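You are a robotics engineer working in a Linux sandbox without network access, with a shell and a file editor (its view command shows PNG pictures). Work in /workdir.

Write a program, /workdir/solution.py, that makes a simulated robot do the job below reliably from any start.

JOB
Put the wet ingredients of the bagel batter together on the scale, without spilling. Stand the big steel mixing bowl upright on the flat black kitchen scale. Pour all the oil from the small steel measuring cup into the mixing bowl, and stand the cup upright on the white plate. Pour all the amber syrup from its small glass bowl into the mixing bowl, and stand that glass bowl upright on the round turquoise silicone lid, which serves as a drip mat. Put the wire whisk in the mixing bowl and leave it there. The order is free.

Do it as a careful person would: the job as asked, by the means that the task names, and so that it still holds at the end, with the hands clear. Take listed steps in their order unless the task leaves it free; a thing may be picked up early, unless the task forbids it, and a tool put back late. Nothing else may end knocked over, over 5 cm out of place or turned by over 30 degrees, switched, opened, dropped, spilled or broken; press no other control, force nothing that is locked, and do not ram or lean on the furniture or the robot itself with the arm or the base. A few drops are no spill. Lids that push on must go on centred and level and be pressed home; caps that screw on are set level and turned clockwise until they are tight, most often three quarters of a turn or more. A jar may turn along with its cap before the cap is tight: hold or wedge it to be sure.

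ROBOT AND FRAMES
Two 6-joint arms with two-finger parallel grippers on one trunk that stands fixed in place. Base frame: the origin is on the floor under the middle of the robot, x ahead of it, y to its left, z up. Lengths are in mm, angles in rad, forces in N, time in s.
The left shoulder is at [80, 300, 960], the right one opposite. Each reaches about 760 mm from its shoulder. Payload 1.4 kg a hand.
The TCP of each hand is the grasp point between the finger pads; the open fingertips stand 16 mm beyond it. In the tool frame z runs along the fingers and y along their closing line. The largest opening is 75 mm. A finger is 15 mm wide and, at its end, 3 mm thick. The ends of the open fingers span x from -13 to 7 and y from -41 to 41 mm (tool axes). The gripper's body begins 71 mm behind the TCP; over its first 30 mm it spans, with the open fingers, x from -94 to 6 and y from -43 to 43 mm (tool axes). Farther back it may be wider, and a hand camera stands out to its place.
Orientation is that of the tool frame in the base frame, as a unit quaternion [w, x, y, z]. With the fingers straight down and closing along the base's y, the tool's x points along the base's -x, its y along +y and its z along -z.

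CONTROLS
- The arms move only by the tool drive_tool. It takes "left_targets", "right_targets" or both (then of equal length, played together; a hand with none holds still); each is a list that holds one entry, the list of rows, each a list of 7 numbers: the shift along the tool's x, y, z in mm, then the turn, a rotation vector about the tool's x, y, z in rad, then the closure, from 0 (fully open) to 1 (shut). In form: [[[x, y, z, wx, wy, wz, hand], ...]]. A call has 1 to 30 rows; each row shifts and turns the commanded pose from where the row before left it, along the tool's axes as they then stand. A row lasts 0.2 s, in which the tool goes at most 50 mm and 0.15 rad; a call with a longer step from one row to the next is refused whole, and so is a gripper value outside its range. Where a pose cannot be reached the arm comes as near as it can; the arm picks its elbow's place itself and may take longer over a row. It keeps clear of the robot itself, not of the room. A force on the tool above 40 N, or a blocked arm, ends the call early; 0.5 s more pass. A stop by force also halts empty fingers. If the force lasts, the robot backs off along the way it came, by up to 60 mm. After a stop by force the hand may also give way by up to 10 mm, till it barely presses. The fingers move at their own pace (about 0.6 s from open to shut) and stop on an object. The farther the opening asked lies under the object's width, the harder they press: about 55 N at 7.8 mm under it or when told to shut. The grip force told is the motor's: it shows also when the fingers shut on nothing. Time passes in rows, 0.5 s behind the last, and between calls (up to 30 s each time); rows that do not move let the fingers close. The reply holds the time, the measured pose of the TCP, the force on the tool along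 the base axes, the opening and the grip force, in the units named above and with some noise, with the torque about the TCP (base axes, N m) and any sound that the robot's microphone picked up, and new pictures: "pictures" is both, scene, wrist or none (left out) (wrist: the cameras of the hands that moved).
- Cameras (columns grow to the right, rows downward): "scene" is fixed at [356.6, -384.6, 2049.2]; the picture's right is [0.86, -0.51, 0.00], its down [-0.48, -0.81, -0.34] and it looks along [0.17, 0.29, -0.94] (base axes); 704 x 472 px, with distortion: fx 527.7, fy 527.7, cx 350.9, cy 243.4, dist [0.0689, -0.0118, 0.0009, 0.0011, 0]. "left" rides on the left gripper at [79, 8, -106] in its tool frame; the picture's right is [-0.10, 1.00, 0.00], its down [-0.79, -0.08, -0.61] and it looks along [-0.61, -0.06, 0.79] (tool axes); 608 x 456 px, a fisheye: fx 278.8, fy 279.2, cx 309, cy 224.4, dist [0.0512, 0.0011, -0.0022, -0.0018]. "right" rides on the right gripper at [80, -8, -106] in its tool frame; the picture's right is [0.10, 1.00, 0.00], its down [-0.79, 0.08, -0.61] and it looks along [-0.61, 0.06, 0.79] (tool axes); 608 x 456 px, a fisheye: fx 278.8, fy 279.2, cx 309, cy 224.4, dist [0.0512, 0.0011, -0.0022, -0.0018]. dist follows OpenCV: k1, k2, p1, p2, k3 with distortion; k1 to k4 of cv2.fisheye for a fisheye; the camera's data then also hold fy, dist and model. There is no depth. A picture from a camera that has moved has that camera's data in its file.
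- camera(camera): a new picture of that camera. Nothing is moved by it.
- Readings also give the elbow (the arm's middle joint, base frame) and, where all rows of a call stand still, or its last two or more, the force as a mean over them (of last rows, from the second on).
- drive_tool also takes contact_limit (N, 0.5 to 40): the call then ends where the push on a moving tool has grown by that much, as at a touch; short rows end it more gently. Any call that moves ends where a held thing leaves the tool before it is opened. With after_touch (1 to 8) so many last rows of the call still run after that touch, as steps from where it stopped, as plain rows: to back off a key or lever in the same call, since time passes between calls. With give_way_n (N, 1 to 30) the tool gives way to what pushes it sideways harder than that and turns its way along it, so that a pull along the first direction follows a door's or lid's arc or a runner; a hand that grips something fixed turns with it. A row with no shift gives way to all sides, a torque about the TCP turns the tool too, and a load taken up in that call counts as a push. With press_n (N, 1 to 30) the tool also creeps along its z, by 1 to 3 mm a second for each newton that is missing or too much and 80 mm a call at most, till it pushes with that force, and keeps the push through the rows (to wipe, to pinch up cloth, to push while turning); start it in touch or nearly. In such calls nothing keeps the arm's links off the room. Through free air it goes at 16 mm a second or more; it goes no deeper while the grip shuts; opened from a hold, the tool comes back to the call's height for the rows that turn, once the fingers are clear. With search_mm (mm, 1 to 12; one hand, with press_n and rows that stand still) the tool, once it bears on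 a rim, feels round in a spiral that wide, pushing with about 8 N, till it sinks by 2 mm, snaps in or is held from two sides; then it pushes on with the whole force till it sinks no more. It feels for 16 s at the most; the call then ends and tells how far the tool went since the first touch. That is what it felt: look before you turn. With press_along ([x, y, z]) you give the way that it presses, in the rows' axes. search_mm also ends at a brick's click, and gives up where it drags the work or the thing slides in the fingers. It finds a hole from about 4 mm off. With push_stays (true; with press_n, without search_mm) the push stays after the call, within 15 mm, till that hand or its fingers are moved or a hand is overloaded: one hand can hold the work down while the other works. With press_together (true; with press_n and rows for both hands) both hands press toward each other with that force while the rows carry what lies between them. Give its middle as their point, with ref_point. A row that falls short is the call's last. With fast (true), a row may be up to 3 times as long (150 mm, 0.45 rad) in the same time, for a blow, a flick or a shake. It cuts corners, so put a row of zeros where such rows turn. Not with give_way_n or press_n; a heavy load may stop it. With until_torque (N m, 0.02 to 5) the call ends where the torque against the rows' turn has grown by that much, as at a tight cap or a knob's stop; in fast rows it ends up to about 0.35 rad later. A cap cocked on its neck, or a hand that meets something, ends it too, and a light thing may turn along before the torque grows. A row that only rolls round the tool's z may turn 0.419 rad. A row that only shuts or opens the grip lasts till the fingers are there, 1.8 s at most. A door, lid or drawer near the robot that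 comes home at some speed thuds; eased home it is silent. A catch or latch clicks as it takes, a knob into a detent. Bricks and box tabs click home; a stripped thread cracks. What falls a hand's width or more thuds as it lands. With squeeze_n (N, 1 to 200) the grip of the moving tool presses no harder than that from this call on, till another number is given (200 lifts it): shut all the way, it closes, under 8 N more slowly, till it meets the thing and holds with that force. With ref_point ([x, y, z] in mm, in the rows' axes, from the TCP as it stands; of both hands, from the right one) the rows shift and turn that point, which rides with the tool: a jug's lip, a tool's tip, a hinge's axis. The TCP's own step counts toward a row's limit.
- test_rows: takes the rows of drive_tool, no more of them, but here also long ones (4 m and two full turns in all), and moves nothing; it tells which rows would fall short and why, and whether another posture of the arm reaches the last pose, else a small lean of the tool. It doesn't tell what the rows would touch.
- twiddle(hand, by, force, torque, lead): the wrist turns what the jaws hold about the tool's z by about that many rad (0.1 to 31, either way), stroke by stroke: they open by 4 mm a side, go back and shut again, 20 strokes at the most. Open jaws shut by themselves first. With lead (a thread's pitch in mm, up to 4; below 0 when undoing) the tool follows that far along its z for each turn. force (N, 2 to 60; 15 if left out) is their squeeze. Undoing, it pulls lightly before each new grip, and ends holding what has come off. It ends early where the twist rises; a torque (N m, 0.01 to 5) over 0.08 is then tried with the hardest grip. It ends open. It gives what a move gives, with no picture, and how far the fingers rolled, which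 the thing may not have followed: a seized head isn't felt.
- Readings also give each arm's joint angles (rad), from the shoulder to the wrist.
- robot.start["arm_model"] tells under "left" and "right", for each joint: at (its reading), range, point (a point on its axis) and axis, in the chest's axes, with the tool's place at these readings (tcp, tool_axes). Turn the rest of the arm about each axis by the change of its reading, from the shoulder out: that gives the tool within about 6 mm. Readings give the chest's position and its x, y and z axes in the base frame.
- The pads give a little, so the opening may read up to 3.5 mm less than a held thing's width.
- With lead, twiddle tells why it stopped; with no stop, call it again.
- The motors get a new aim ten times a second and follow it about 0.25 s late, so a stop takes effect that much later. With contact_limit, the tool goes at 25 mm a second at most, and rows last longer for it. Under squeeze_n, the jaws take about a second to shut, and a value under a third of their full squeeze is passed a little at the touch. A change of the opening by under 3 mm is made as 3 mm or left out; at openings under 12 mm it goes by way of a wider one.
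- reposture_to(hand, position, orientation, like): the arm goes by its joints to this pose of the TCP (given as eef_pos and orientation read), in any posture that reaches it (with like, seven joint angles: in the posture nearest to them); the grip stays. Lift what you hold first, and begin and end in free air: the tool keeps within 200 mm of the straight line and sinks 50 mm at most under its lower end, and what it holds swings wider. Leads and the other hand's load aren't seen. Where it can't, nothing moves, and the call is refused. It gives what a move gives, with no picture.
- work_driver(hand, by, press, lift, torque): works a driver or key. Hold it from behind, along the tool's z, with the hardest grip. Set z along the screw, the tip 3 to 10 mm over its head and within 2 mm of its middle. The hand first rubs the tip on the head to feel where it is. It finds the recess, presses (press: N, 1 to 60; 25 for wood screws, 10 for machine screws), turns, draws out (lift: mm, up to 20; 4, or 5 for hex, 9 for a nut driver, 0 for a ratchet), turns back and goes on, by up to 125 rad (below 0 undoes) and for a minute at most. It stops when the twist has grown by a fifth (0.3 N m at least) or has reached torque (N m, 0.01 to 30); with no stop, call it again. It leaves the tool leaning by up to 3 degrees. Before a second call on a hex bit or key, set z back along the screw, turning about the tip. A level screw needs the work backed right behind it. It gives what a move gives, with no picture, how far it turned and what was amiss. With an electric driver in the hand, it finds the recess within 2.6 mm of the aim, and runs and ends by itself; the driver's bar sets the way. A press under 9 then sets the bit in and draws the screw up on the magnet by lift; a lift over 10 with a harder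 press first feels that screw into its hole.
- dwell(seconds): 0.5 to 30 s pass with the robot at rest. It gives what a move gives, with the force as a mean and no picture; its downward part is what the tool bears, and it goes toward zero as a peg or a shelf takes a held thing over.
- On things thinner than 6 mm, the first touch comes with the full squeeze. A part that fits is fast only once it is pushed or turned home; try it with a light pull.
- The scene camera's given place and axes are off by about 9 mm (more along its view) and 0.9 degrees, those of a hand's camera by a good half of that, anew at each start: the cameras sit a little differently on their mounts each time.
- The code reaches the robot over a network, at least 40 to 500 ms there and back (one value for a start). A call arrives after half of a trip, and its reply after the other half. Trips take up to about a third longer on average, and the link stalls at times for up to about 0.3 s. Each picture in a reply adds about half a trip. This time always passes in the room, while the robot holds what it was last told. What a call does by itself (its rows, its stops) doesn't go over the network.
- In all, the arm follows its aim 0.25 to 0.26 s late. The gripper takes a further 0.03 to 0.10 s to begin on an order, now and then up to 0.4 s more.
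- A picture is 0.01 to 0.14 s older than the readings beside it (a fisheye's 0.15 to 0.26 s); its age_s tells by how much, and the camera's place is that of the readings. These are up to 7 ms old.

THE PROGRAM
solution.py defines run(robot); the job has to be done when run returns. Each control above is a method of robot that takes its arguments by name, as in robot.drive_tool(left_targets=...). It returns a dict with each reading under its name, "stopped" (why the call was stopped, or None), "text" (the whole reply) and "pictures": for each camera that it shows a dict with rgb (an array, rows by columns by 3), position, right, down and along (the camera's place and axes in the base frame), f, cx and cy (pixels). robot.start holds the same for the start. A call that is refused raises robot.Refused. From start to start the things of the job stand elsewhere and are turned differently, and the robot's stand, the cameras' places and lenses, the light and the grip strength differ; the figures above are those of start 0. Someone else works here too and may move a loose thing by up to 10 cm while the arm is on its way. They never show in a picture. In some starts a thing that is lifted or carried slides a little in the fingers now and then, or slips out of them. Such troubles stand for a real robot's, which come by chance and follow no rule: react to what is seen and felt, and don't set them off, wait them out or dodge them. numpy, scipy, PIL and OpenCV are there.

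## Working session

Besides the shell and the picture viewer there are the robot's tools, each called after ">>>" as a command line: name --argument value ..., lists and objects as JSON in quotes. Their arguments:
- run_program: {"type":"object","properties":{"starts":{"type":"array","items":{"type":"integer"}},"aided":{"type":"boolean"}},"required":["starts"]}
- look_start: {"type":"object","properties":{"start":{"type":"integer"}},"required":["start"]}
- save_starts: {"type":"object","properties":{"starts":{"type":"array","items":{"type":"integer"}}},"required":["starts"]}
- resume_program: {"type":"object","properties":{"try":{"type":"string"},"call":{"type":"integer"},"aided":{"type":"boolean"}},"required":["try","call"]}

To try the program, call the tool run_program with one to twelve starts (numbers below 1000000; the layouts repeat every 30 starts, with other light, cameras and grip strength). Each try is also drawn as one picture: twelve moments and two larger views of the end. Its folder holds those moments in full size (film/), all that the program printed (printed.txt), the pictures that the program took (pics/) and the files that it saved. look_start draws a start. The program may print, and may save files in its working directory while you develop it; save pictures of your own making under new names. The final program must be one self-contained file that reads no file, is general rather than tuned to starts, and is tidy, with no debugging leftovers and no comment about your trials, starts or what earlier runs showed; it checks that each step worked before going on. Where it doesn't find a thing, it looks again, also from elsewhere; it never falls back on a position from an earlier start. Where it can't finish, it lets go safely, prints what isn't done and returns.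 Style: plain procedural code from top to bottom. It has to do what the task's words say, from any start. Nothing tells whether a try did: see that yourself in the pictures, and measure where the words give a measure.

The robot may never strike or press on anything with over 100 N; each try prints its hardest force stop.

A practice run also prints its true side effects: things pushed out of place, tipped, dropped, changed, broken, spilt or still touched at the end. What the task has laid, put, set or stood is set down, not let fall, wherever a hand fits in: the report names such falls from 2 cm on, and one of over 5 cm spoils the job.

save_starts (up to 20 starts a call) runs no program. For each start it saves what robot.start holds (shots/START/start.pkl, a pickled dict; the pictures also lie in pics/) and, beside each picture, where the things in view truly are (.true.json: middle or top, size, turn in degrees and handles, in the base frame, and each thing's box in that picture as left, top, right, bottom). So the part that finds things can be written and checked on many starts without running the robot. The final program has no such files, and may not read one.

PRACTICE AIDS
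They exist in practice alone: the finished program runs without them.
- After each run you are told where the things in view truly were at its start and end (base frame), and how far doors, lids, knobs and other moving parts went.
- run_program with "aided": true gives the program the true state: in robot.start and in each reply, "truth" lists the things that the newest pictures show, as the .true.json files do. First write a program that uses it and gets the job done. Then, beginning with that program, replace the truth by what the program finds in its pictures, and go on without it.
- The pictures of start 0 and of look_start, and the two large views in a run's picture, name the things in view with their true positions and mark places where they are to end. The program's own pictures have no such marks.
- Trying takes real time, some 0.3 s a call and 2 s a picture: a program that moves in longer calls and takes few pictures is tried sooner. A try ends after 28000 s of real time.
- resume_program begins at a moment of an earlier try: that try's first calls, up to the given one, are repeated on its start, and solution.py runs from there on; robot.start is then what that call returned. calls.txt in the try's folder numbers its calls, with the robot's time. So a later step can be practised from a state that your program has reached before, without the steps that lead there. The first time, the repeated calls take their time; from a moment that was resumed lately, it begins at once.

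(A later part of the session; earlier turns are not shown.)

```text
[472.4]   find radi bowl match 0.75 edge 0.61 at [643.  36. 928.] err [17. -4.  0.] moved [-1. -1.  0.]
[472.4]   find radi scale match 0.12 NONE
[472.4]   find radi plate match 0.52 edge 0.67 at [487. 416. 910.] err [7. 1. 0.] moved [-0.  0.  0.]
[472.4]   find radi lid match 0.65 NONE
[472.4]     rim 0.71
[472.4]   find radi glass match 0.00 edge 0.73 at [ 726. -293.  930.] err [ 15. -13.   0.] moved [-0.  0.  0.]
[472.4]     rim 0.4
[472.4]   find radi cup match 0.30 edge 0.40 at [480. 413. 918.] err [9. 2. 2.] moved [ 0. -0.  0.]
[472.4]   find radi whisk match 0.44 NONE
hidden ['scale', 'lid', 'whisk']

start 5: the program ran to its end; ended at 442 s after 162 calls; force stops 0; side effects: none; picture: runs/014_start5/film.png
truly, at the start (base frame, mm): steel mixing bowl middle [486.0, -289.0, 972.0], turned 10.0 degrees; kitchen scale pan top [628.0, 40.0, 928.0], turned -90.0 degrees; measuring cup middle [732.0, 260.0, 936.0], turned 0.0 degrees; side plate middle [485.0, 362.0, 920.0], turned 150.0 degrees; glass syrup bowl middle [802.0, -104.0, 935.0], turned -173.0 degrees; silicone cup lid middle [722.0, -278.0, 920.0], turned 98.0 degrees; whisk middle [425.0, 27.0, 937.0], turned -79.0 degrees; kitchen scale tare button middle [524.0, -15.0, 929.0], slid to -0.0 (shut 0.0, open 2.0); kitchen scale middle [610.0, 40.0, 919.0], turned -90.0 degrees; baking unit top drawer middle [609.0, 350.0, 723.0], slid to 0.0 (shut 0.0, open 380.0)
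truly, at the end (base frame, mm): steel mixing bowl middle [644.0, 47.0, 990.0], turned 68.0 degrees; kitchen scale pan top [628.0, 40.0, 928.0], turned -90.0 degrees; measuring cup middle [535.0, 359.0, 942.0], turned 11.0 degrees; side plate middle [485.0, 362.0, 920.0], turned 150.0 degrees; glass syrup bowl middle [711.0, -280.0, 955.0], turned -152.0 degrees; silicone cup lid middle [723.0, -278.0, 920.0], turned 98.0 degrees; whisk middle [603.0, 11.0, 1023.0], turned 43.0 degrees
truly, parts that move: kitchen scale tare button slides from 0 (shut) to 2 (open) mm: -0 at the start, -0 to -0 on the way, -0 at the end; baking unit top drawer slides from 0 (shut) to 380 (open) mm: 0 at the start, 0 to 0 on the way, 0 at the end; bowl cupboard drawer slides from 0 (shut) to 380 (open) mm: 0 at the start, 0 to 0 on the way, 0 at the end; blender pulse button slides from 0 (shut) to 3 (open) mm: -0 at the start, -0 to -0 on the way, -0 at the end
 40. 928.] err [ 4. -7.  0.] moved [-1.  1.  0.]
[375.9]   find radi scale match 0.17 NONE
[375.9]   find radi plate match 0.50 edge 0.68 at [489. 351. 910.] err [  4. -11.   0.] moved [ 0. -0.  0.]
[375.9]   find radi lid match 0.77 edge 0.52 at [ 729. -287.  910.] err [ 6. -9.  0.] moved [ 0. -1.  0.]
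[375.9]     rim 0.63
[375.9]   find radi glass match 0.00 edge 0.66 at [ 717. -290.  930.] err [  6. -10.   0.] moved [-0. -0.  0.]
[375.9]     rim 0.41
[375.9]   find radi cup match 0.24 edge 0.39 at [497. 342. 918.] err [ 4. -8.  2.] moved [-0.  0.  0.]
[375.9]   find radi whisk match 0.70 edge 0.39 at [454. -41. 929.] err [  2. -13.   0.] moved [0. 0. 0.]
hidden ['scale']
[375.9] TAKE whisk call 135
[375.9] GRIP whisk left 1 [-18.   0.  95.  -3.]
[391.1]   find radi whisk match 0.47 NONE
[395.5]   sight whisk True 0.48 shift [-4. 16.  0.] skew [-1.6 -2.6  1.3] sag -13.3 err [-2.  3.  0.]
[399.2]   settle 1 calls, off [-0.7 -0.1 -1.7] 0.4 deg
[400.1]   sight whisk True 0.46 shift [-2. -6.  0.] skew [-1.6 -2.5  1.3] sag -12.8 err [-4. -3.  0.]
[402.9]   settle 2 calls, off [-1.4 -0.  -1.2] 0.5 deg
[406.3]   lower 2 calls, left 20.4 lag 16.7
[411.9]   hold whisk 0.38 width 19.8 change [ 0. -1.  1.] [0. 1. 0.] err before [-1.  1. 70.] after [-2.  1. 68.] tilt 4->4 {'yaw': -78.0, 'tilt': 3, 'foot_top_z': [969.0, 1026.0]}
[411.9] PUT left call 149
[413.1]   hold whisk 0.35 width 19.8 change [0. 0. 1.] [0. 0. 0.] err before [-2.  1. 68.] after [-2.  1. 68.] tilt 4->3 {'yaw': -78.0, 'tilt': 3, 'foot_top_z': [969.0, 1026.0]}
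[426.9]   settle 1 calls, off [-1.2  1.4  1.6] 0.3 deg
[431.7]   lower 4 calls, left 5.3 lag 7.3
[431.7] LET_GO left call 157
[435.9] PARK left call 159
[441.8]   ** TRUE MOVE whisk [158.  38.   0.] to [603.  11. 929.] {'yaw': 43.0, 'tilt': 55, 'foot_top_z': [906.0, 1140.0]}
[441.8]   find radi bowl match 0.91 edge 0.63 at [643.  50. 928.] err [-1.  3.  0.] moved [ 1. -0.  0.]
[441.8]   find radi scale match 0.12 NONE
[441.8]   find radi plate match 0.49 edge 0.68 at [483. 361. 910.] err [-2. -1.  0.] moved [-0. -0.  0.]
[441.8]   find radi lid match 0.77 edge 0.52 at [ 723. -277.  910.] err [-0.  1.  0.] moved [-0.  0.  0.]
[441.8]     rim 0.64
[441.8]   find radi glass match 0.00 edge 0.66 at [ 711. -280.  930.] err [0. 0. 0.] moved [-0. -0.  0.]
[441.8]     rim 0.4
[441.8]   find radi cup match 0.21 edge 0.38 at [508. 333. 918.] err [ 16. -18.   2.] moved [ 17. -20.   0.]
[441.8]   find radi whisk match 0.46 NONE
hidden ['scale', 'whisk']

start 6: the program ran to its end; ended at 397 s after 152 calls; force stops 0; side effects: none; picture: runs/014_start6/film.png
truly, at the start (base frame, mm): steel mixing bowl middle [510.0, -170.0, 972.0], turned -90.0 degrees; kitchen scale pan top [628.0, 90.0, 928.0], turned -90.0 degrees; measuring cup middle [732.0, 310.0, 936.0], turned 0.0 degrees; side plate middle [500.0, 426.0, 920.0], turned -32.0 degrees; glass syrup bowl middle [712.0, -66.0, 935.0], turned 107.0 degrees; silicone cup lid middle [709.0, -277.0, 920.0], turned 90.0 degrees; whisk middle [440.0, 100.0, 937.0], turned 90.0 degrees; kitchen scale tare button middle [524.0, 35.0, 929.0], slid to -0.0 (shut 0.0, open 2.0); baking unit top drawer middle [609.0, 400.0, 723.0], slid to 0.0 (shut 0.0, open 380.0); kitchen scale middle [610.0, 90.0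, 919.0], turned -90.0 degrees; bowl cupboard drawer middle [609.0, -225.0, 734.0], slid to 0.0 (shut 0.0, open 380.0)
truly, at the end (base frame, mm): steel mixing bowl middle [657.0, 106.0, 990.0], turned 13.0 degrees; kitchen scale pan top [628.0, 90.0, 928.0], turned -90.0 degrees; measuring cup middle [531.0, 450.0, 942.0], turned 27.0 degrees; side plate middle [500.0, 426.0, 920.0], turned -32.0 degrees; glass syrup bowl middle [695.0, -280.0, 955.0], turned 97.0 degrees; silicone cup lid middle [709.0, -277.0, 920.0], turned 90.0 degrees; whisk middle [640.0, 52.0, 1024.0], turned 59.0 degrees
truly, parts that move: kitchen scale tare button slides from 0 (shut) to 2 (open) mm: -0 at the start, -0 to -0 on the way, -0 at the end; baking unit top drawer slides from 0 (shut) to 380 (open) mm: 0 at the start, 0 to 0 on the way, 0 at the end; bowl cupboard drawer slides from 0 (shut) to 380 (open) mm: 0 at the start, 0 to 0 on the way, 0 at the end
 0.]
[326.2]   find radi scale match 0.22 NONE
[326.2]   find radi plate match 0.72 edge 0.69 at [497. 431. 910.] err [-3.  5.  0.] moved [-1. -0.  0.]
[326.2]   find radi lid match 0.76 edge 0.54 at [ 711. -280.  910.] err [ 2. -3.  0.] moved [0. 1. 0.]
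[326.2]     rim 0.67
[326.2]   find radi glass match 0.00 edge 0.71 at [ 696. -285.  930.] err [ 1. -5.  0.] moved [ 0. -0.  0.]
[326.2]     rim 0.41
[326.2]   find radi cup match 0.15 edge 0.41 at [499. 429. 918.] err [ 7. -1.  2.] moved [ 2. -2.  0.]
[326.2]   find radi whisk match 0.96 edge 0.41 at [438. 101. 929.] err [-2.  1.  0.] moved [0. 5. 0.]
hidden ['scale']
[326.2] TAKE whisk call 121
[326.2] GRIP whisk left -1 [15. -3. -9. 44.]
[343.1]   find radi whisk match 0.56 edge 0.41 at [438. 101. 929.] err [-2.  1.  0.] moved [0. 0. 0.]
[347.2]   sight whisk True 0.46 shift [ 3. -8.  0.] skew [-0.4  3.1  0.1] sag 16.0 err [ 1. -7.  0.]
[352.0]   settle 2 calls, off [-0.2 -0.1  3.7] 0.3 deg
[352.9]   sight whisk True 0.51 shift [-1.  3.  0.] skew [-0.4  2.7  0.1] sag 15.4 err [-0. -4.  0.]
[354.9]   settle 1 calls, off [-0.3 -0.   1.3] 0.3 deg
[360.5]   lower 4 calls, left -0.9 lag 1.8
[366.5]   hold whisk 0.48 width 19.7 change [ 1.  3. -0.] [ 0. -1.  1.] err before [-4. -7. 63.] after [-1. -7. 63.] tilt 3->3 {'yaw': 82.0, 'tilt': 2, 'foot_top_z': [975.0, 1035.0]}
[366.5] PUT left call 137
[367.8]   hold whisk 0.48 width 19.7 change [-0.  0. -1.] [ 0. -0.  0.] err before [-1. -7. 63.] after [-1. -7. 63.] tilt 3->3 {'yaw': 82.0, 'tilt': 2, 'foot_top_z': [975.0, 1036.0]}
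[378.6]   settle 1 calls, off [-1.7 -1.   1.4] 0.2 deg
[385.7]   lower 6 calls, left 2.4 lag 10.8
[385.7] LET_GO left call 147
[390.0] PARK left call 149
[396.3]   ** TRUE MOVE whisk [220. -65.   0.] to [640.  52. 929.] {'yaw': 59.0, 'tilt': 57, 'foot_top_z': [906.0, 1141.0]}
[396.3]   find radi bowl match 0.75 edge 0.59 at [663. 100. 928.] err [ 6. -6.  0.] moved [ 2. -5.  0.]
[396.3]   find radi scale match 0.18 NONE
[396.3]   find radi plate match 0.71 edge 0.69 at [499. 426. 910.] err [-1. -0.  0.] moved [-0. -0.  0.]
[396.3]   find radi lid match 0.76 edge 0.54 at [ 713. -284.  910.] err [ 4. -7.  0.] moved [0. 0. 0.]
[396.3]     rim 0.65
[396.3]   find radi glass match 0.00 edge 0.70 at [ 698. -290.  930.] err [  3. -10.   0.] moved [0. 0. 0.]
[396.3]     rim 0.4
[396.3]   find radi cup match 0.17 edge 0.42 at [493. 429. 918.] err [ 1. -1.  2.] moved [-8.  5.  0.]
[396.3]   find radi whisk match 0.46 NONE
hidden ['scale', 'whisk']

start 7: the program ran to its end; ended at 455 s after 166 calls; force stops 0; side effects: none; picture: runs/014_start7/film.png
truly, at the start (base frame, mm): steel mixing bowl middle [510.0, -320.0, 972.0], turned -90.0 degrees; kitchen scale pan top [628.0, -60.0, 928.0], turned -90.0 degrees; measuring cup middle [732.0, 160.0, 936.0], turned 0.0 degrees; side plate middle [491.0, 325.0, 920.0], turned -32.0 degrees; glass syrup bowl middle [801.0, -219.0, 935.0], turned -14.0 degrees; silicone cup lid middle [720.0, -350.0, 920.0], turned -90.0 degrees; whisk middle [412.0, -18.0, 937.0], turned 93.0 degrees; baking unit top drawer middle [609.0, 250.0, 723.0], slid to 0.0 (shut 0.0, open 380.0)
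truly, at the end (base frame, mm): steel mixing bowl middle [611.0, 88.0, 979.0], turned -7.0 degrees; kitchen scale pan top [628.0, -60.0, 928.0], turned -90.0 degrees; measuring cup middle [530.0, 350.0, 942.0], turned 30.0 degrees; side plate middle [491.0, 325.0, 920.0], turned -32.0 degrees; glass syrup bowl middle [719.0, -348.0, 955.0], turned 5.0 degrees; silicone cup lid middle [722.0, -350.0, 920.0], turned -90.0 degrees; whisk middle [556.0, 106.0, 1014.0], turned 166.0 degrees
truly, parts that move: baking unit top drawer slides from 0 (shut) to 380 (open) mm: 0 at the start, 0 to 0 on the way, 0 at the end; kitchen scale tare button slides from 0 (shut) to 2 (open) mm: -0 at the start, -0 to -0 on the way, -0 at the end; bowl cupboard drawer slides from 0 (shut) to 380 (open) mm: 0 at the start, 0 to 0 on the way, 0 at the end
.84 edge 0.37 at [406. -22. 929.] err [-6. -4.  0.] moved [-1.  3.  0.]
hidden ['lid']
[349.7] TAKE whisk call 125
[349.7] GRIP whisk right -1 [ 0. -0.  4. 55.]
[363.8]   find radi whisk match 0.65 edge 0.37 at [395. -34. 929.] err [-17. -16.   0.] moved [-11. -11.   0.]
[368.5]   sight whisk False 0.29 shift [0. 0. 0.] skew [-2.9 -1.4 -2.4] sag -14.4 err [-17. -16.   0.]
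[368.5] LOOK_FROM_HAND right whisk call 129
[375.8]   find fish whisk match 0.98 edge 0.29 at [413. -16. 929.] err [1. 2. 0.] moved [18. 17.  0.]
[384.9]   find radi whisk match 0.65 edge 0.29 at [402. -36. 929.] err [-10. -18.   0.] moved [-11. -20.   0.]
[389.7]   sight whisk True 0.38 shift [  7. -27.   0.] skew [-2.9 -1.1 -2.3] sag -12.7 err [ -3. -45.   0.]
[399.5]   settle 1 calls, off [-0.2 -1.2  1.3] 0.2 deg
[400.5]   sight whisk True 0.38 shift [-15.   1.   0.] skew [-2.9 -1.1 -2.3] sag -13.2 err [-17. -44.   0.]
[411.6]   settle 8 calls, off [-1.4  1.1  0.7] 0.5 deg
[416.5]   lower 3 calls, left 19.4 lag 26.4
[422.7]   hold whisk 0.36 width 52.2 change [-14.  -8.   1.] [-0.  1. -3.] err before [  8. -42.  63.] after [ 11. -26.  63.] tilt 3->4 {'yaw': 113.0, 'tilt': 11, 'foot_top_z': [960.0, 1023.0]}
[422.7] PUT right call 152
[424.1]   hold whisk 0.36 width 52.2 change [-0.  0. -1.] [ 0.  0. -0.] err before [ 11. -26.  63.] after [ 11. -26.  64.] tilt 4->4 {'yaw': 113.0, 'tilt': 11, 'foot_top_z': [960.0, 1023.0]}
[435.8]   settle 1 calls, off [-0.6 -0.2  0.8] 0.2 deg
[442.7]   lower 5 calls, left -4.0 lag 9.0
[442.7] LET_GO right call 161
[447.0] PARK right call 163
[454.5]   ** TRUE MOVE bowl [-8.  6. -1.] to [611.  88. 916.] {'yaw': -7.0, 'tilt': 9, 'foot_top_z': [891.0, 1066.0]}
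[454.5]   ** TRUE MOVE whisk [184. 142.   0.] to [556. 106. 929.] {'yaw': 166.0, 'tilt': 44, 'foot_top_z': [904.0, 1125.0]}
[454.5]   find radi bowl match 0.71 edge 0.68 at [602.  67. 910.] err [ -9. -21.  -6.] moved [-10.   4.   0.]
[454.5]   find radi scale match 0.78 edge 0.55 at [603. -88. 910.] err [ -7. -28.   0.] moved [-0.  0.  0.]
[454.5]   find radi plate match 0.63 edge 0.71 at [485. 301. 910.] err [ -6. -24.   0.] moved [-0. -0.  0.]
[454.5]   find radi lid match 0.65 NONE
[454.5]     rim 0.77
[454.5]   find radi glass match 0.00 edge 0.78 at [ 708. -379.  930.] err [-11. -31.   0.] moved [-0. -0.  0.]
[454.5]     rim 0.38
[454.5]   find radi cup match 0.10 edge 0.37 at [500. 284. 918.] err [  7. -45.   2.] moved [0. 0. 0.]
[454.5]   find radi whisk match 0.54 NONE
hidden ['lid', 'whisk']

start 8: the program ran to its end; ended at 479 s after 183 calls; force stops 0; side effects: none; picture: runs/014_start8/film.png
truly, at the start (base frame, mm): steel mixing bowl middle [505.0, -272.0, 972.0], turned -85.0 degrees; kitchen scale pan top [628.0, 40.0, 928.0], turned -90.0 degrees; measuring cup middle [732.0, 260.0, 936.0], turned 0.0 degrees; side plate middle [486.0, 334.0, 920.0], turned 165.0 degrees; glass syrup bowl middle [736.0, -113.0, 935.0], turned 71.0 degrees; silicone cup lid middle [720.0, -250.0, 920.0], turned -90.0 degrees; whisk middle [440.0, 50.0, 937.0], turned 90.0 degrees; kitchen scale tare button middle [524.0, -15.0, 929.0], slid to -0.0 (shut 0.0, open 2.0); kitchen scale middle [610.0, 40.0, 919.0], turned -90.0 degrees; baking unit top drawer middle [609.0, 350.0, 723.0], slid to 0.0 (shut 0.0, open 380.0)
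truly, at the end (base frame, mm): steel mixing bowl middle [649.0, 49.0, 990.0], turned 20.0 degrees; measuring cup middle [534.0, 329.0, 942.0], turned -14.0 degrees; side plate middle [486.0, 334.0, 920.0], turned 165.0 degrees; glass syrup bowl middle [724.0, -253.0, 955.0], turned 64.0 degrees; silicone cup lid middle [720.0, -250.0, 920.0], turned -90.0 degrees; whisk middle [605.0, 81.0, 1025.0], turned -30.0 degrees
truly, parts that move: kitchen scale tare button slides from 0 (shut) to 2 (open) mm: -0 at the start, -0 to -0 on the way, -0 at the end; baking unit top drawer slides from 0 (shut) to 380 (open) mm: 0 at the start, 0 to 0 on the way, 0 at the end; bowl cupboard drawer slides from 0 (shut) to 380 (open) mm: 0 at the start, 0 to 0 on the way, 0 at the end
10 NONE
[395.3]   find radi plate match 0.61 edge 0.67 at [486. 334. 910.] err [ 0. -0.  0.] moved [-0. -0.  0.]
[395.3]   find radi lid match 0.78 edge 0.55 at [ 718. -266.  910.] err [ -2. -16.   0.] moved [ 0. -0.  0.]
[395.3]     rim 0.62
[395.3]   find radi glass match 0.00 edge 0.63 at [ 722. -267.  930.] err [ -2. -14.   0.] moved [-0. -0.  0.]
[395.3]     rim 0.46
[395.3]   find radi cup match 0.16 edge 0.44 at [491. 341. 918.] err [-1.  1.  2.] moved [4. 7. 0.]
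[395.3]   find radi whisk match 0.93 edge 0.44 at [435.  41. 929.] err [-5. -9.  0.] moved [ 0. -2.  0.]
hidden ['scale']
[395.3] TAKE whisk call 150
[395.3] GRIP whisk right -1 [ -7.   1.  24. -22.]
[410.2]   find radi whisk match 0.81 edge 0.44 at [432.  47. 929.] err [-8. -3.  0.] moved [-3.  6.  0.]
[414.9]   sight whisk True 0.47 shift [10.  1.  0.] skew [-1.8 -0.  -2.5] sag -10.5 err [ 2. -2.  0.]
[419.0]   settle 1 calls, off [ 1.  -0.6  1.6] 0.4 deg
[419.9]   sight whisk True 0.51 shift [-2. -3.  0.] skew [-1.8  0.  -2.5] sag -11.3 err [ 1. -5.  0.]
[422.1]   settle 1 calls, off [-1.4  0.5 -0.7] 0.0 deg
[427.0]   lower 3 calls, left 18.3 lag 25.4
[433.0]   hold whisk 0.47 width 19.9 change [-2.  1.  1.] [-0. -0.  0.] err before [ 2. -8. 60.] after [  3. -10.  59.] tilt 3->2 {'yaw': 91.0, 'tilt': 3, 'foot_top_z': [951.0, 1018.0]}
[433.0] PUT right call 164
[434.4]   hold whisk 0.59 width 19.9 change [ 8. -0.  1.] [ 0.  0. -0.] err before [  3. -10.  59.] after [ 2. -2. 59.] tilt 2->3 {'yaw': 91.0, 'tilt': 3, 'foot_top_z': [951.0, 1018.0]}
[460.4]   settle 5 calls, off [ 0.7 -0.5  0.2] 0.2 deg
[467.2]   lower 5 calls, left 2.8 lag 2.8
[467.2] LET_GO right call 178
[471.6] PARK right call 180
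[478.5]   ** TRUE MOVE whisk [168.  39.   0.] to [605.  81. 929.] {'yaw': -30.0, 'tilt': 55, 'foot_top_z': [906.0, 1144.0]}
[478.5]   find radi bowl match 0.78 edge 0.61 at [660.  47. 928.] err [11. -2.  0.] moved [-2.  6.  0.]
[478.5]   find radi scale match 0.09 NONE
[478.5]   find radi plate match 0.62 edge 0.67 at [495. 331. 910.] err [ 9. -3.  0.] moved [-0. -0.  0.]
[478.5]   find radi lid match 0.77 edge 0.55 at [ 727. -268.  910.] err [  7. -18.   0.] moved [ 0. -0.  0.]
[478.5]     rim 0.62
[478.5]   find radi glass match 0.00 edge 0.63 at [ 731. -269.  930.] err [  7. -16.   0.] moved [-0.  0.  0.]
[478.5]     rim 0.44
[478.5]   find radi cup match 0.20 edge 0.44 at [500. 339. 918.] err [ 8. -1.  2.] moved [-0. -0.  0.]
[478.5]   find radi whisk match 0.46 NONE
hidden ['scale', 'whisk']

start 9: the program ran to its end; ended at 444 s after 156 calls; force stops 0; side effects: none; picture: runs/014_start9/film.png
truly, at the start (base frame, mm): steel mixing bowl middle [510.0, -220.0, 972.0], turned -90.0 degrees; kitchen scale pan top [628.0, 40.0, 928.0], turned -90.0 degrees; measuring cup middle [732.0, 260.0, 936.0], turned 0.0 degrees; side plate middle [497.0, 361.0, 920.0], turned -176.0 degrees; glass syrup bowl middle [799.0, -87.0, 935.0], turned 68.0 degrees; silicone cup lid middle [723.0, -293.0, 920.0], turned -178.0 degrees; whisk middle [440.0, 50.0, 937.0], turned 90.0 degrees; baking unit top drawer middle [609.0, 350.0, 723.0], slid to 0.0 (shut 0.0, open 380.0); bowl cupboard drawer middle [609.0, -275.0, 734.0], slid to 0.0 (shut 0.0, open 380.0); kitchen scale tare button middle [524.0, -15.0, 929.0], slid to -0.0 (shut 0.0, open 2.0); kitchen scale middle [610.0, 40.0, 919.0], turned -90.0 degrees
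truly, at the end (base frame, mm): steel mixing bowl middle [640.0, 56.0, 990.0], turned -89.0 degrees; kitchen scale pan top [628.0, 40.0, 928.0], turned -90.0 degrees; measuring cup middle [529.0, 372.0, 942.0], turned 3.0 degrees; side plate middle [497.0, 361.0, 920.0], turned -176.0 degrees; glass syrup bowl middle [716.0, -290.0, 955.0], turned 74.0 degrees; silicone cup lid middle [723.0, -293.0, 920.0], turned -178.0 degrees; whisk middle [594.0, 6.0, 1016.0], turned 68.0 degrees
truly, parts that move: baking unit top drawer slides from 0 (shut) to 380 (open) mm: 0 at the start, 0 to 0 on the way, 0 at the end; bowl cupboard drawer slides from 0 (shut) to 380 (open) mm: 0 at the start, 0 to 0 on the way, 0 at the end; kitchen scale tare button slides from 0 (shut) to 2 (open) mm: -0 at the start, -0 to -0 on the way, -0 at the end
0.]
[366.6]   find radi scale match 0.11 NONE
[366.6]   find radi plate match 0.67 edge 0.68 at [493. 369. 910.] err [-4.  8.  0.] moved [-0.  0.  0.]
[366.6]   find radi lid match 0.74 edge 0.51 at [ 715. -288.  910.] err [-8.  5.  0.] moved [-1.  0.  0.]
[366.6]     rim 0.57
[366.6]   find radi glass match 0.00 edge 0.63 at [ 710. -287.  930.] err [-6.  3.  0.] moved [0. 0. 0.]
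[366.6]     rim 0.45
[366.6]   find radi cup match 0.15 edge 0.46 at [484. 376. 918.] err [-2.  7.  2.] moved [-10.   7.   0.]
[366.6]   find radi whisk match 0.83 edge 0.46 at [428.  50. 929.] err [-12.  -0.   0.] moved [-1.  1.  0.]
hidden ['scale']
[366.6] TAKE whisk call 127
[366.6] GRIP whisk right -1 [ -6.   1. -12. -20.]
[383.0]   find radi whisk match 0.67 edge 0.46 at [432.  56. 929.] err [-8.  6.  0.] moved [4. 6. 0.]
[387.8]   sight whisk True 0.49 shift [6. 4. 0.] skew [ 1.3 -0.  -0.5] sag 1.4 err [-2. 10.  0.]
[391.0]   settle 0 calls, off [ 0.4 -1.9  3.2] 0.5 deg
[392.1]   sight whisk True 0.50 shift [ 0. -3.  0.] skew [ 1.3  0.2 -0.4] sag 1.1 err [-2.  7.  0.]
[394.6]   settle 1 calls, off [-0.   0.8  1.6] 0.2 deg
[403.9]   lower 6 calls, left 8.9 lag 22.6
[410.3]   hold whisk 0.46 width 19.7 change [-6.  2. -1.] [-0.  0.  1.] err before [ 1.  6. 63.] after [ 2.  0. 63.] tilt 4->4 {'yaw': 92.0, 'tilt': 1, 'foot_top_z': [969.0, 1025.0]}
[410.3] PUT right call 143
[412.0]   hold whisk 0.45 width 19.7 change [-1.  0.  0.] [-0.  0.  0.] err before [ 2.  0. 63.] after [ 3. -0. 63.] tilt 4->4 {'yaw': 92.0, 'tilt': 1, 'foot_top_z': [969.0, 1026.0]}
[426.2]   settle 1 calls, off [-0.  -1.3  0.2] 0.1 deg
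[432.4]   lower 4 calls, left 3.9 lag 6.4
[432.4] LET_GO right call 151
[437.2] PARK right call 153
[443.5]   ** TRUE MOVE whisk [165. -37.   0.] to [594.   6. 929.] {'yaw': 68.0, 'tilt': 149, 'foot_top_z': [917.0, 1115.0]}
[443.5]   find radi bowl match 0.85 edge 0.66 at [643.  63. 928.] err [3. 7. 0.] moved [0. 0. 0.]
[443.5]   find radi scale match 0.11 NONE
[443.5]   find radi plate match 0.67 edge 0.68 at [499. 370. 910.] err [2. 9. 0.] moved [-0. -0.  0.]
[443.5]   find radi lid match 0.74 edge 0.50 at [ 722. -286.  910.] err [-1.  7.  0.] moved [0. 1. 0.]
[443.5]     rim 0.57
[443.5]   find radi glass match 0.00 edge 0.63 at [ 716. -285.  930.] err [-0.  5.  0.] moved [-0.  0.  0.]
[443.5]     rim 0.46
[443.5]   find radi cup match 0.20 edge 0.45 at [490. 378. 918.] err [4. 8. 2.] moved [-0. -0.  0.]
[443.5]   find radi whisk match 0.46 NONE
hidden ['scale', 'whisk']

start 10: the program ran to its end; ended at 531 s after 193 calls; force stops 0; side effects: none; picture: runs/014_start10/film.png
truly, at the start (base frame, mm): steel mixing bowl middle [510.0, -420.0, 972.0], turned -90.0 degrees; kitchen scale pan top [628.0, -160.0, 928.0], turned -90.0 degrees; measuring cup middle [732.0, 60.0, 936.0], turned 0.0 degrees; side plate middle [458.0, 202.0, 920.0], turned -83.0 degrees; glass syrup bowl middle [808.0, -283.0, 935.0], turned -8.0 degrees; silicone cup lid middle [713.0, -436.0, 920.0], turned 94.0 degrees; whisk middle [440.0, -150.0, 937.0], turned 90.0 degrees; baking unit top drawer middle [609.0, 150.0, 723.0], slid to 0.0 (shut 0.0, open 380.0); bowl cupboard drawer middle [609.0, -475.0, 734.0], slid to 0.0 (shut 0.0, open 380.0)
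truly, at the end (base frame, mm): steel mixing bowl middle [643.0, -151.0, 990.0], turned -77.0 degrees; kitchen scale pan top [628.0, -160.0, 928.0], turned -90.0 degrees; measuring cup middle [502.0, 212.0, 942.0], turned 3.0 degrees; side plate middle [458.0, 202.0, 920.0], turned -83.0 degrees; glass syrup bowl middle [716.0, -437.0, 955.0], turned -15.0 degrees; silicone cup lid middle [713.0, -436.0, 920.0], turned 94.0 degrees; whisk middle [605.0, -113.0, 1025.0], turned -40.0 degrees
truly, parts that move: baking unit top drawer slides from 0 (shut) to 380 (open) mm: 0 at the start, 0 to 0 on the way, 0 at the end; bowl cupboard drawer slides from 0 (shut) to 380 (open) mm: 0 at the start, 0 to 0 on the way, 0 at the end; kitchen scale tare button slides from 0 (shut) to 2 (open) mm: -0 at the start, -0 to -0 on the way, -0 at the end
 [ 641. -153.  928.] err [-2. -2.  0.] moved [0. 0. 0.]
[445.9]   find radi scale match 0.12 NONE
[445.9]   find radi plate match 0.63 edge 0.70 at [458. 203. 910.] err [-0.  1.  0.] moved [ 0. -0.  0.]
[445.9]   find radi lid match 0.67 NONE
[445.9]     rim 0.71
[445.9]   find radi glass match 0.00 edge 0.77 at [ 712. -440.  930.] err [-4. -3.  0.] moved [0. 0. 0.]
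[445.9]     rim 0.43
[445.9]   find radi cup match 0.18 edge 0.44 at [460. 211. 918.] err [1. 1. 2.] moved [0. 8. 0.]
[445.9]   find radi whisk match 0.90 edge 0.44 at [ 435. -148.  929.] err [-5.  2.  0.] moved [ 0. -2.  0.]
hidden ['scale', 'lid']
[445.9] TAKE whisk call 161
[445.9] GRIP whisk right -1 [  0.  -0. -16.  20.]
[459.6]   find radi whisk match 0.75 edge 0.44 at [ 434. -151.  929.] err [-6. -1.  0.] moved [-1. -3.  0.]
[464.4]   sight whisk True 0.46 shift [6. 5. 0.] skew [ 2.1  0.1 -0.7] sag 3.1 err [-1.  4.  0.]
[467.3]   settle 0 calls, off [-2.4 -0.6  3.1] 0.6 deg
[468.4]   sight whisk True 0.40 shift [ 2. -1.  0.] skew [ 2.1  0.1 -0.7] sag 1.8 err [2. 3. 0.]
[470.6]   settle 1 calls, off [ 0.4  0.7 -0.3] 0.2 deg
[479.5]   lower 6 calls, left 6.1 lag 16.5
[485.7]   hold whisk 0.41 width 19.9 change [ 5.  2. -1.] [ 0. -0.  1.] err before [ 2.  3. 64.] after [ 4.  7. 66.] tilt 4->3 {'yaw': 81.0, 'tilt': 2, 'foot_top_z': [975.0, 1032.0]}
[485.7] PUT right call 177
[487.2]   hold whisk 0.41 width 19.9 change [-0. -0. -1.] [-0.  0. -0.] err before [ 4.  7. 66.] after [ 4.  7. 67.] tilt 3->4 {'yaw': 81.0, 'tilt': 2, 'foot_top_z': [975.0, 1032.0]}
[511.2]   settle 3 calls, off [ 1.4 -0.  -1.2] 0.2 deg
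[517.3]   lower 4 calls, left 0.0 lag 0.2
[517.3] LET_GO right call 188
[523.1] PARK right call 190
[530.4]   ** TRUE MOVE whisk [175.  39.   0.] to [ 605. -113.  929.] {'yaw': -40.0, 'tilt': 57, 'foot_top_z': [906.0, 1143.0]}
[530.4]   find radi bowl match 0.87 edge 0.61 at [ 649. -148.  928.] err [6. 3. 0.] moved [0. 0. 0.]
[530.4]   find radi scale match 0.11 NONE
[530.4]   find radi plate match 0.65 edge 0.70 at [465. 208. 910.] err [7. 6. 0.] moved [-0.  0.  0.]
[530.4]   find radi lid match 0.66 NONE
[530.4]     rim 0.75
[530.4]   find radi glass match 0.00 edge 0.77 at [ 720. -436.  930.] err [4. 1. 0.] moved [-0. -0.  0.]
[530.4]     rim 0.44
[530.4]   find radi cup match 0.22 edge 0.45 at [468. 215. 918.] err [9. 6. 2.] moved [ 0. -0.  0.]
[530.4]   find radi whisk match 0.59 edge 0.45 at [396. -40. 929.] err [-209.   73.    0.] moved [-208.   63.  -95.]
hidden ['scale', 'lid']

start 11: the program ran to its end; ended at 389 s after 160 calls; force stops 0; side effects: none; picture: runs/014_start11/film.png
truly, at the start (base frame, mm): steel mixing bowl middle [510.0, -320.0, 972.0], turned -90.0 degrees; kitchen scale pan top [628.0, -60.0, 928.0], turned -90.0 degrees; measuring cup middle [732.0, 160.0, 936.0], turned 0.0 degrees; side plate middle [507.0, 274.0, 920.0], turned 69.0 degrees; glass syrup bowl middle [796.0, -171.0, 935.0], turned 33.0 degrees; silicone cup lid middle [712.0, -359.0, 920.0], turned 92.0 degrees; whisk middle [440.0, -50.0, 937.0], turned 90.0 degrees; baking unit top drawer middle [609.0, 250.0, 723.0], slid to 0.0 (shut 0.0, open 380.0)
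truly, at the end (base frame, mm): steel mixing bowl middle [634.0, -50.0, 990.0], turned -112.0 degrees; kitchen scale pan top [628.0, -60.0, 928.0], turned -90.0 degrees; measuring cup middle [549.0, 261.0, 942.0], turned -19.0 degrees; side plate middle [507.0, 274.0, 920.0], turned 69.0 degrees; glass syrup bowl middle [710.0, -359.0, 955.0], turned 27.0 degrees; silicone cup lid middle [712.0, -359.0, 920.0], turned 92.0 degrees; whisk middle [635.0, -105.0, 1023.0], turned 86.0 degrees
truly, parts that move: baking unit top drawer slides from 0 (shut) to 380 (open) mm: 0 at the start, 0 to 0 on the way, 0 at the end; kitchen scale tare button slides from 0 (shut) to 2 (open) mm: -0 at the start, -0 to -0 on the way, -0 at the end; bowl cupboard drawer slides from 0 (shut) to 380 (open) mm: 0 at the start, 0 to 0 on the way, 0 at the end
[-2. -2.  0.]
[323.9]   find radi scale match 0.18 NONE
[323.9]   find radi plate match 0.64 edge 0.73 at [511. 275. 910.] err [4. 1. 0.] moved [-0. -0.  0.]
[323.9]   find radi lid match 0.70 edge 0.58 at [ 728. -360.  910.] err [16. -1.  0.] moved [0. 0. 0.]
[323.9]     rim 0.66
[323.9]   find radi glass match 0.00 edge 0.71 at [ 727. -359.  930.] err [17.  0.  0.] moved [-0.  0.  0.]
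[323.9]     rim 0.4
[323.9]   find radi cup match 0.15 edge 0.41 at [514. 277. 918.] err [6. 1. 2.] moved [-1.  2.  0.]
[323.9]   find radi whisk match 0.91 edge 0.41 at [446. -52. 929.] err [ 6. -2.  0.] moved [0. 4. 0.]
hidden ['scale']
[323.9] TAKE whisk call 128
[323.9] GRIP whisk right -1 [ 0. -0. 66. 57.]
[338.1]   find radi whisk match 0.74 edge 0.41 at [443. -34. 929.] err [ 3. 16.  0.] moved [-3. 18.  0.]
[342.6]   sight whisk True 0.48 shift [-1. -6.  0.] skew [ 3.1 -0.5  1.3] sag 7.9 err [ 2. 10.  0.]
[347.3]   settle 2 calls, off [-0.8 -1.3 -2.2] 0.6 deg
[348.1]   sight whisk True 0.42 shift [1. 0. 0.] skew [3.1 0.  1.3] sag 7.2 err [ 3. 10.  0.]
[349.9]   settle 1 calls, off [ 0.1 -0.7  0.8] 0.4 deg
[358.0]   lower 7 calls, left 2.9 lag 16.9
[363.5]   hold whisk 0.42 width 19.6 change [-6.  2. -2.] [0. 0. 0.] err before [ 3. 12. 60.] after [ 5.  6. 61.] tilt 3->4 {'yaw': 86.0, 'tilt': 1, 'foot_top_z': [971.0, 1030.0]}
[363.5] PUT right call 147
[364.7]   hold whisk 0.42 width 19.6 change [-0. -0. -1.] [-0.  0.  0.] err before [ 5.  6. 62.] after [ 5.  6. 63.] tilt 4->4 {'yaw': 86.0, 'tilt': 1, 'foot_top_z': [971.0, 1031.0]}
[375.2]   settle 1 calls, off [ 0.7  1.  -0.5] 0.3 deg
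[379.9]   lower 4 calls, left 0.9 lag 3.3
[379.9] LET_GO right call 155
[384.5] PARK right call 157
[389.2]   ** TRUE MOVE whisk [204. -50.   0.] to [ 635. -105.  929.] {'yaw': 86.0, 'tilt': 60, 'foot_top_z': [907.0, 1140.0]}
[389.2]   find radi bowl match 0.86 edge 0.61 at [646. -54. 928.] err [12. -4.  0.] moved [-0. -0.  0.]
[389.2]   find radi scale match 0.09 NONE
[389.2]   find radi plate match 0.63 edge 0.73 at [511. 269. 910.] err [ 4. -5.  0.] moved [0. 0. 0.]
[389.2]   find radi lid match 0.70 edge 0.57 at [ 728. -365.  910.] err [16. -6.  0.] moved [-0. -0.  0.]
[389.2]     rim 0.67
[389.2]   find radi glass match 0.00 edge 0.71 at [ 727. -364.  930.] err [17. -5.  0.] moved [ 0. -0.  0.]
[389.2]     rim 0.4
[389.2]   find radi cup match 0.16 edge 0.42 at [514. 271. 918.] err [ 6. -4.  2.] moved [-0. -0.  0.]
[389.2]   find radi whisk match 0.42 NONE
hidden ['scale', 'whisk']

start 12: the program ran to its end; ended at 423 s after 155 calls; force stops 0; side effects: none; picture: runs/014_start12/film.png
truly, at the start (base frame, mm): steel mixing bowl middle [510.0, -320.0, 972.0], turned -90.0 degrees; kitchen scale pan top [628.0, -60.0, 928.0], turned -90.0 degrees; measuring cup middle [732.0, 160.0, 936.0], turned 0.0 degrees; side plate middle [518.0, 266.0, 920.0], turned -172.0 degrees; glass syrup bowl middle [714.0, -223.0, 935.0], turned 123.0 degrees; silicone cup lid middle [720.0, -350.0, 920.0], turned -90.0 degrees; whisk middle [440.0, -50.0, 937.0], turned 90.0 degrees; baking unit top drawer middle [609.0, 250.0, 723.0], slid to 0.0 (shut 0.0, open 380.0)
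truly, at the end (base frame, mm): steel mixing bowl middle [645.0, -50.0, 990.0], turned -76.0 degrees; measuring cup middle [552.0, 246.0, 942.0], turned -32.0 degrees; side plate middle [518.0, 266.0, 920.0], turned -172.0 degrees; glass syrup bowl middle [712.0, -354.0, 955.0], turned 112.0 degrees; silicone cup lid middle [721.0, -350.0, 920.0], turned -90.0 degrees; whisk middle [608.0, -5.0, 1026.0], turned -31.0 degrees
truly, parts that move: baking unit top drawer slides from 0 (shut) to 380 (open) mm: 0 at the start, 0 to 0 on the way, 0 at the end; kitchen scale tare button slides from 0 (shut) to 2 (open) mm: -0 at the start, -0 to -0 on the way, -0 at the end; bowl cupboard drawer slides from 0 (shut) to 380 (open) mm: 0 at the start, 0 to 0 on the way, 0 at the end
 0.]
[343.7]   find radi scale match 0.10 NONE
[343.7]   find radi plate match 0.70 edge 0.69 at [520. 265. 910.] err [ 2. -1.  0.] moved [-0. -1.  0.]
[343.7]   find radi lid match 0.79 edge 0.52 at [ 721. -355.  910.] err [-0. -5.  0.] moved [-0.  0.  0.]
[343.7]     rim 0.6
[343.7]   find radi glass match 0.00 edge 0.63 at [ 713. -360.  930.] err [ 1. -6.  0.] moved [ 0. -0.  0.]
[343.7]     rim 0.41
[343.7]   find radi cup match 0.10 edge 0.40 at [519. 266. 918.] err [ 4. -3.  2.] moved [-3.  0.  0.]
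[343.7]   find radi whisk match 0.90 edge 0.40 at [438. -52. 929.] err [-2. -2.  0.] moved [ 0. -0.  0.]
hidden ['scale']
[343.7] TAKE whisk call 126
[343.7] GRIP whisk right -1 [-0. -0.  7.  8.]
[359.2]   find radi whisk match 0.82 edge 0.40 at [438. -55. 929.] err [-2. -5.  0.] moved [ 0. -3.  0.]
[363.5]   sight whisk True 0.49 shift [5. 0. 0.] skew [ 0.2 -0.5  4.1] sag -11.4 err [ 3. -5.  0.]
[366.4]   settle 0 calls, off [-2.3  0.2  2.5] 0.2 deg
[367.3]   sight whisk True 0.50 shift [2. 1. 0.] skew [ 0.2 -0.6  4.1] sag -12.8 err [ 5. -3.  0.]
[370.8]   settle 2 calls, off [0.3 0.5 0.2] 0.3 deg
[375.8]   lower 3 calls, left 18.8 lag 27.4
[381.9]   hold whisk 0.53 width 20.0 change [9. 2. 0.] [0. 0. 0.] err before [ 2. -5. 61.] after [ 4.  3. 61.] tilt 3->3 {'yaw': 84.0, 'tilt': 2, 'foot_top_z': [957.0, 1017.0]}
[381.9] PUT right call 140
[383.3]   hold whisk 0.48 width 20.0 change [-1. -0.  1.] [-0. -0. -0.] err before [ 4.  3. 61.] after [ 4.  2. 60.] tilt 3->3 {'yaw': 84.0, 'tilt': 2, 'foot_top_z': [957.0, 1018.0]}
[404.7]   settle 2 calls, off [-0.   1.  -1.8] 0.2 deg
[410.1]   lower 4 calls, left 3.4 lag 3.0
[410.1] LET_GO right call 150
[415.4] PARK right call 152
[422.1]   ** TRUE MOVE whisk [171.  48.   0.] to [608.  -5. 929.] {'yaw': -31.0, 'tilt': 62, 'foot_top_z': [906.0, 1145.0]}
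[422.1]   find radi bowl match 0.86 edge 0.62 at [655. -53. 928.] err [10. -3.  0.] moved [ 1. -0.  0.]
[422.1]   find radi scale match 0.10 NONE
[422.1]   find radi plate match 0.69 edge 0.69 at [527. 266. 910.] err [9. 0. 0.] moved [ 0. -0.  0.]
[422.1]   find radi lid match 0.79 edge 0.52 at [ 728. -353.  910.] err [ 7. -3.  0.] moved [-0. -0.  0.]
[422.1]     rim 0.6
[422.1]   find radi glass match 0.00 edge 0.63 at [ 720. -358.  930.] err [ 8. -4.  0.] moved [-0.  0.  0.]
[422.1]     rim 0.41
[422.1]   find radi cup match 0.13 edge 0.41 at [525. 268. 918.] err [10. -1.  2.] moved [-0. -0.  0.]
[422.1]   find radi whisk match 0.48 NONE
hidden ['scale', 'whisk']

start 13: the program ran to its end; ended at 412 s after 150 calls; force stops 0; side effects: none; picture: runs/014_start13/film.png
truly, at the start (base frame, mm): steel mixing bowl middle [512.0, -244.0, 972.0], turned 90.0 degrees; kitchen scale pan top [628.0, 40.0, 928.0], turned -90.0 degrees; measuring cup middle [732.0, 260.0, 936.0], turned 0.0 degrees; side plate middle [538.0, 332.0, 920.0], turned -90.0 degrees; glass syrup bowl middle [717.0, -110.0, 935.0], turned -101.0 degrees; silicone cup lid middle [729.0, -273.0, 920.0], turned 171.0 degrees; whisk middle [440.0, 50.0, 937.0], turned 90.0 degrees; baking unit top drawer middle [609.0, 350.0, 723.0], slid to 0.0 (shut 0.0, open 380.0); bowl cupboard drawer middle [609.0, -275.0, 734.0], slid to 0.0 (shut 0.0, open 380.0); kitchen scale tare button middle [524.0, -15.0, 929.0], slid to -0.0 (shut 0.0, open 2.0); kitchen scale middle [610.0, 40.0, 919.0], turned -90.0 degrees
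truly, at the end (base frame, mm): steel mixing bowl middle [636.0, 52.0, 990.0], turned 95.0 degrees; kitchen scale pan top [628.0, 40.0, 928.0], turned -90.0 degrees; measuring cup middle [563.0, 299.0, 942.0], turned -55.0 degrees; side plate middle [538.0, 332.0, 920.0], turned -90.0 degrees; glass syrup bowl middle [708.0, -275.0, 955.0], turned -114.0 degrees; silicone cup lid middle [729.0, -273.0, 920.0], turned 171.0 degrees; whisk middle [636.0, -3.0, 1023.0], turned 89.0 degrees
truly, parts that move: baking unit top drawer slides from 0 (shut) to 380 (open) mm: 0 at the start, 0 to 0 on the way, 0 at the end; bowl cupboard drawer slides from 0 (shut) to 380 (open) mm: 0 at the start, 0 to 0 on the way, 0 at the end; kitchen scale tare button slides from 0 (shut) to 2 (open) mm: -0 at the start, -0 to -0 on the way, -0 at the end
plate match 0.64 edge 0.51 at [542. 329. 910.] err [ 4. -3.  0.] moved [-0. -2.  0.]
[337.5]   find radi lid match 0.72 edge 0.55 at [ 730. -290.  910.] err [  1. -17.   0.] moved [0. 0. 0.]
[337.5]     rim 0.62
[337.5]   find radi glass match 0.00 edge 0.63 at [ 705. -293.  930.] err [ -3. -18.   0.] moved [ 0. -0.  0.]
[337.5]     rim 0.51
[337.5]   find radi cup match 0.04 edge 0.48 at [517. 318. 918.] err [-21. -17.   2.] moved [-27. -15.   0.]
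[337.5]   find radi whisk match 0.88 edge 0.48 at [438.  29. 929.] err [ -2. -21.   0.] moved [ 1. -6.  0.]
hidden ['scale']
[337.5] TAKE whisk call 121
[337.5] GRIP whisk right -1 [ -6.   1.  14. -27.]
[353.6]   find radi whisk match 0.70 edge 0.48 at [438.  59. 929.] err [-2.  9.  0.] moved [ 0. 30.  0.]
[359.1]   find radi whisk match 0.52 NONE
[363.8]   sight whisk True 0.45 shift [ 4. 14.  0.] skew [5.  4.4 3.4] sag 20.3 err [ 2. 23.  0.]
[366.8]   settle 0 calls, off [-0.7 -1.9  3.2] 0.7 deg
[367.8]   sight whisk True 0.40 shift [-0. -2.  0.] skew [5.  5.  3.5] sag 19.4 err [ 2. 21.  0.]
[370.1]   settle 1 calls, off [ 0.2  0.1 -0.7] 0.4 deg
[376.3]   lower 4 calls, left -0.8 lag 2.7
[382.5]   hold whisk 0.46 width 19.8 change [-3.  3. -3.] [-0.  1.  0.] err before [ 5. 21. 61.] after [ 8. 17. 64.] tilt 4->4 {'yaw': 92.0, 'tilt': 2, 'foot_top_z': [979.0, 1037.0]}
[382.5] PUT right call 137
[384.0]   hold whisk 0.47 width 19.8 change [ 0.  0. -1.] [-0.  0. -0.] err before [ 8. 18. 64.] after [ 8. 18. 64.] tilt 4->4 {'yaw': 92.0, 'tilt': 2, 'foot_top_z': [979.0, 1037.0]}
[396.7]   settle 2 calls, off [ 1.8  1.4 -0. ] 0.4 deg
[401.4]   lower 3 calls, left 11.4 lag 12.3
[401.4] LET_GO right call 145
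[406.2] PARK right call 147
[411.7]   ** TRUE MOVE whisk [212. -42.   0.] to [636.  -3. 929.] {'yaw': 89.0, 'tilt': 61, 'foot_top_z': [907.0, 1139.0]}
[411.7]   find radi bowl match 0.63 edge 0.56 at [644.  49. 928.] err [ 8. -3.  0.] moved [-0. -2.  0.]
[411.7]   find radi scale match 0.45 NONE
[411.7]   find radi plate match 0.64 edge 0.51 at [546. 341. 910.] err [8. 9. 0.] moved [-0.  0.  0.]
[411.7]   find radi lid match 0.72 edge 0.54 at [ 734. -279.  910.] err [ 5. -6.  0.] moved [-0. -0.  0.]
[411.7]     rim 0.61
[411.7]   find radi glass match 0.00 edge 0.63 at [ 709. -281.  930.] err [ 1. -6.  0.] moved [ 0. -0.  0.]
[411.7]     rim 0.51
[411.7]   find radi cup match 0.05 edge 0.48 at [521. 329. 918.] err [-17.  -5.   2.] moved [0. 0. 0.]
[411.7]   find radi whisk match 0.45 NONE
hidden ['scale', 'whisk']
```

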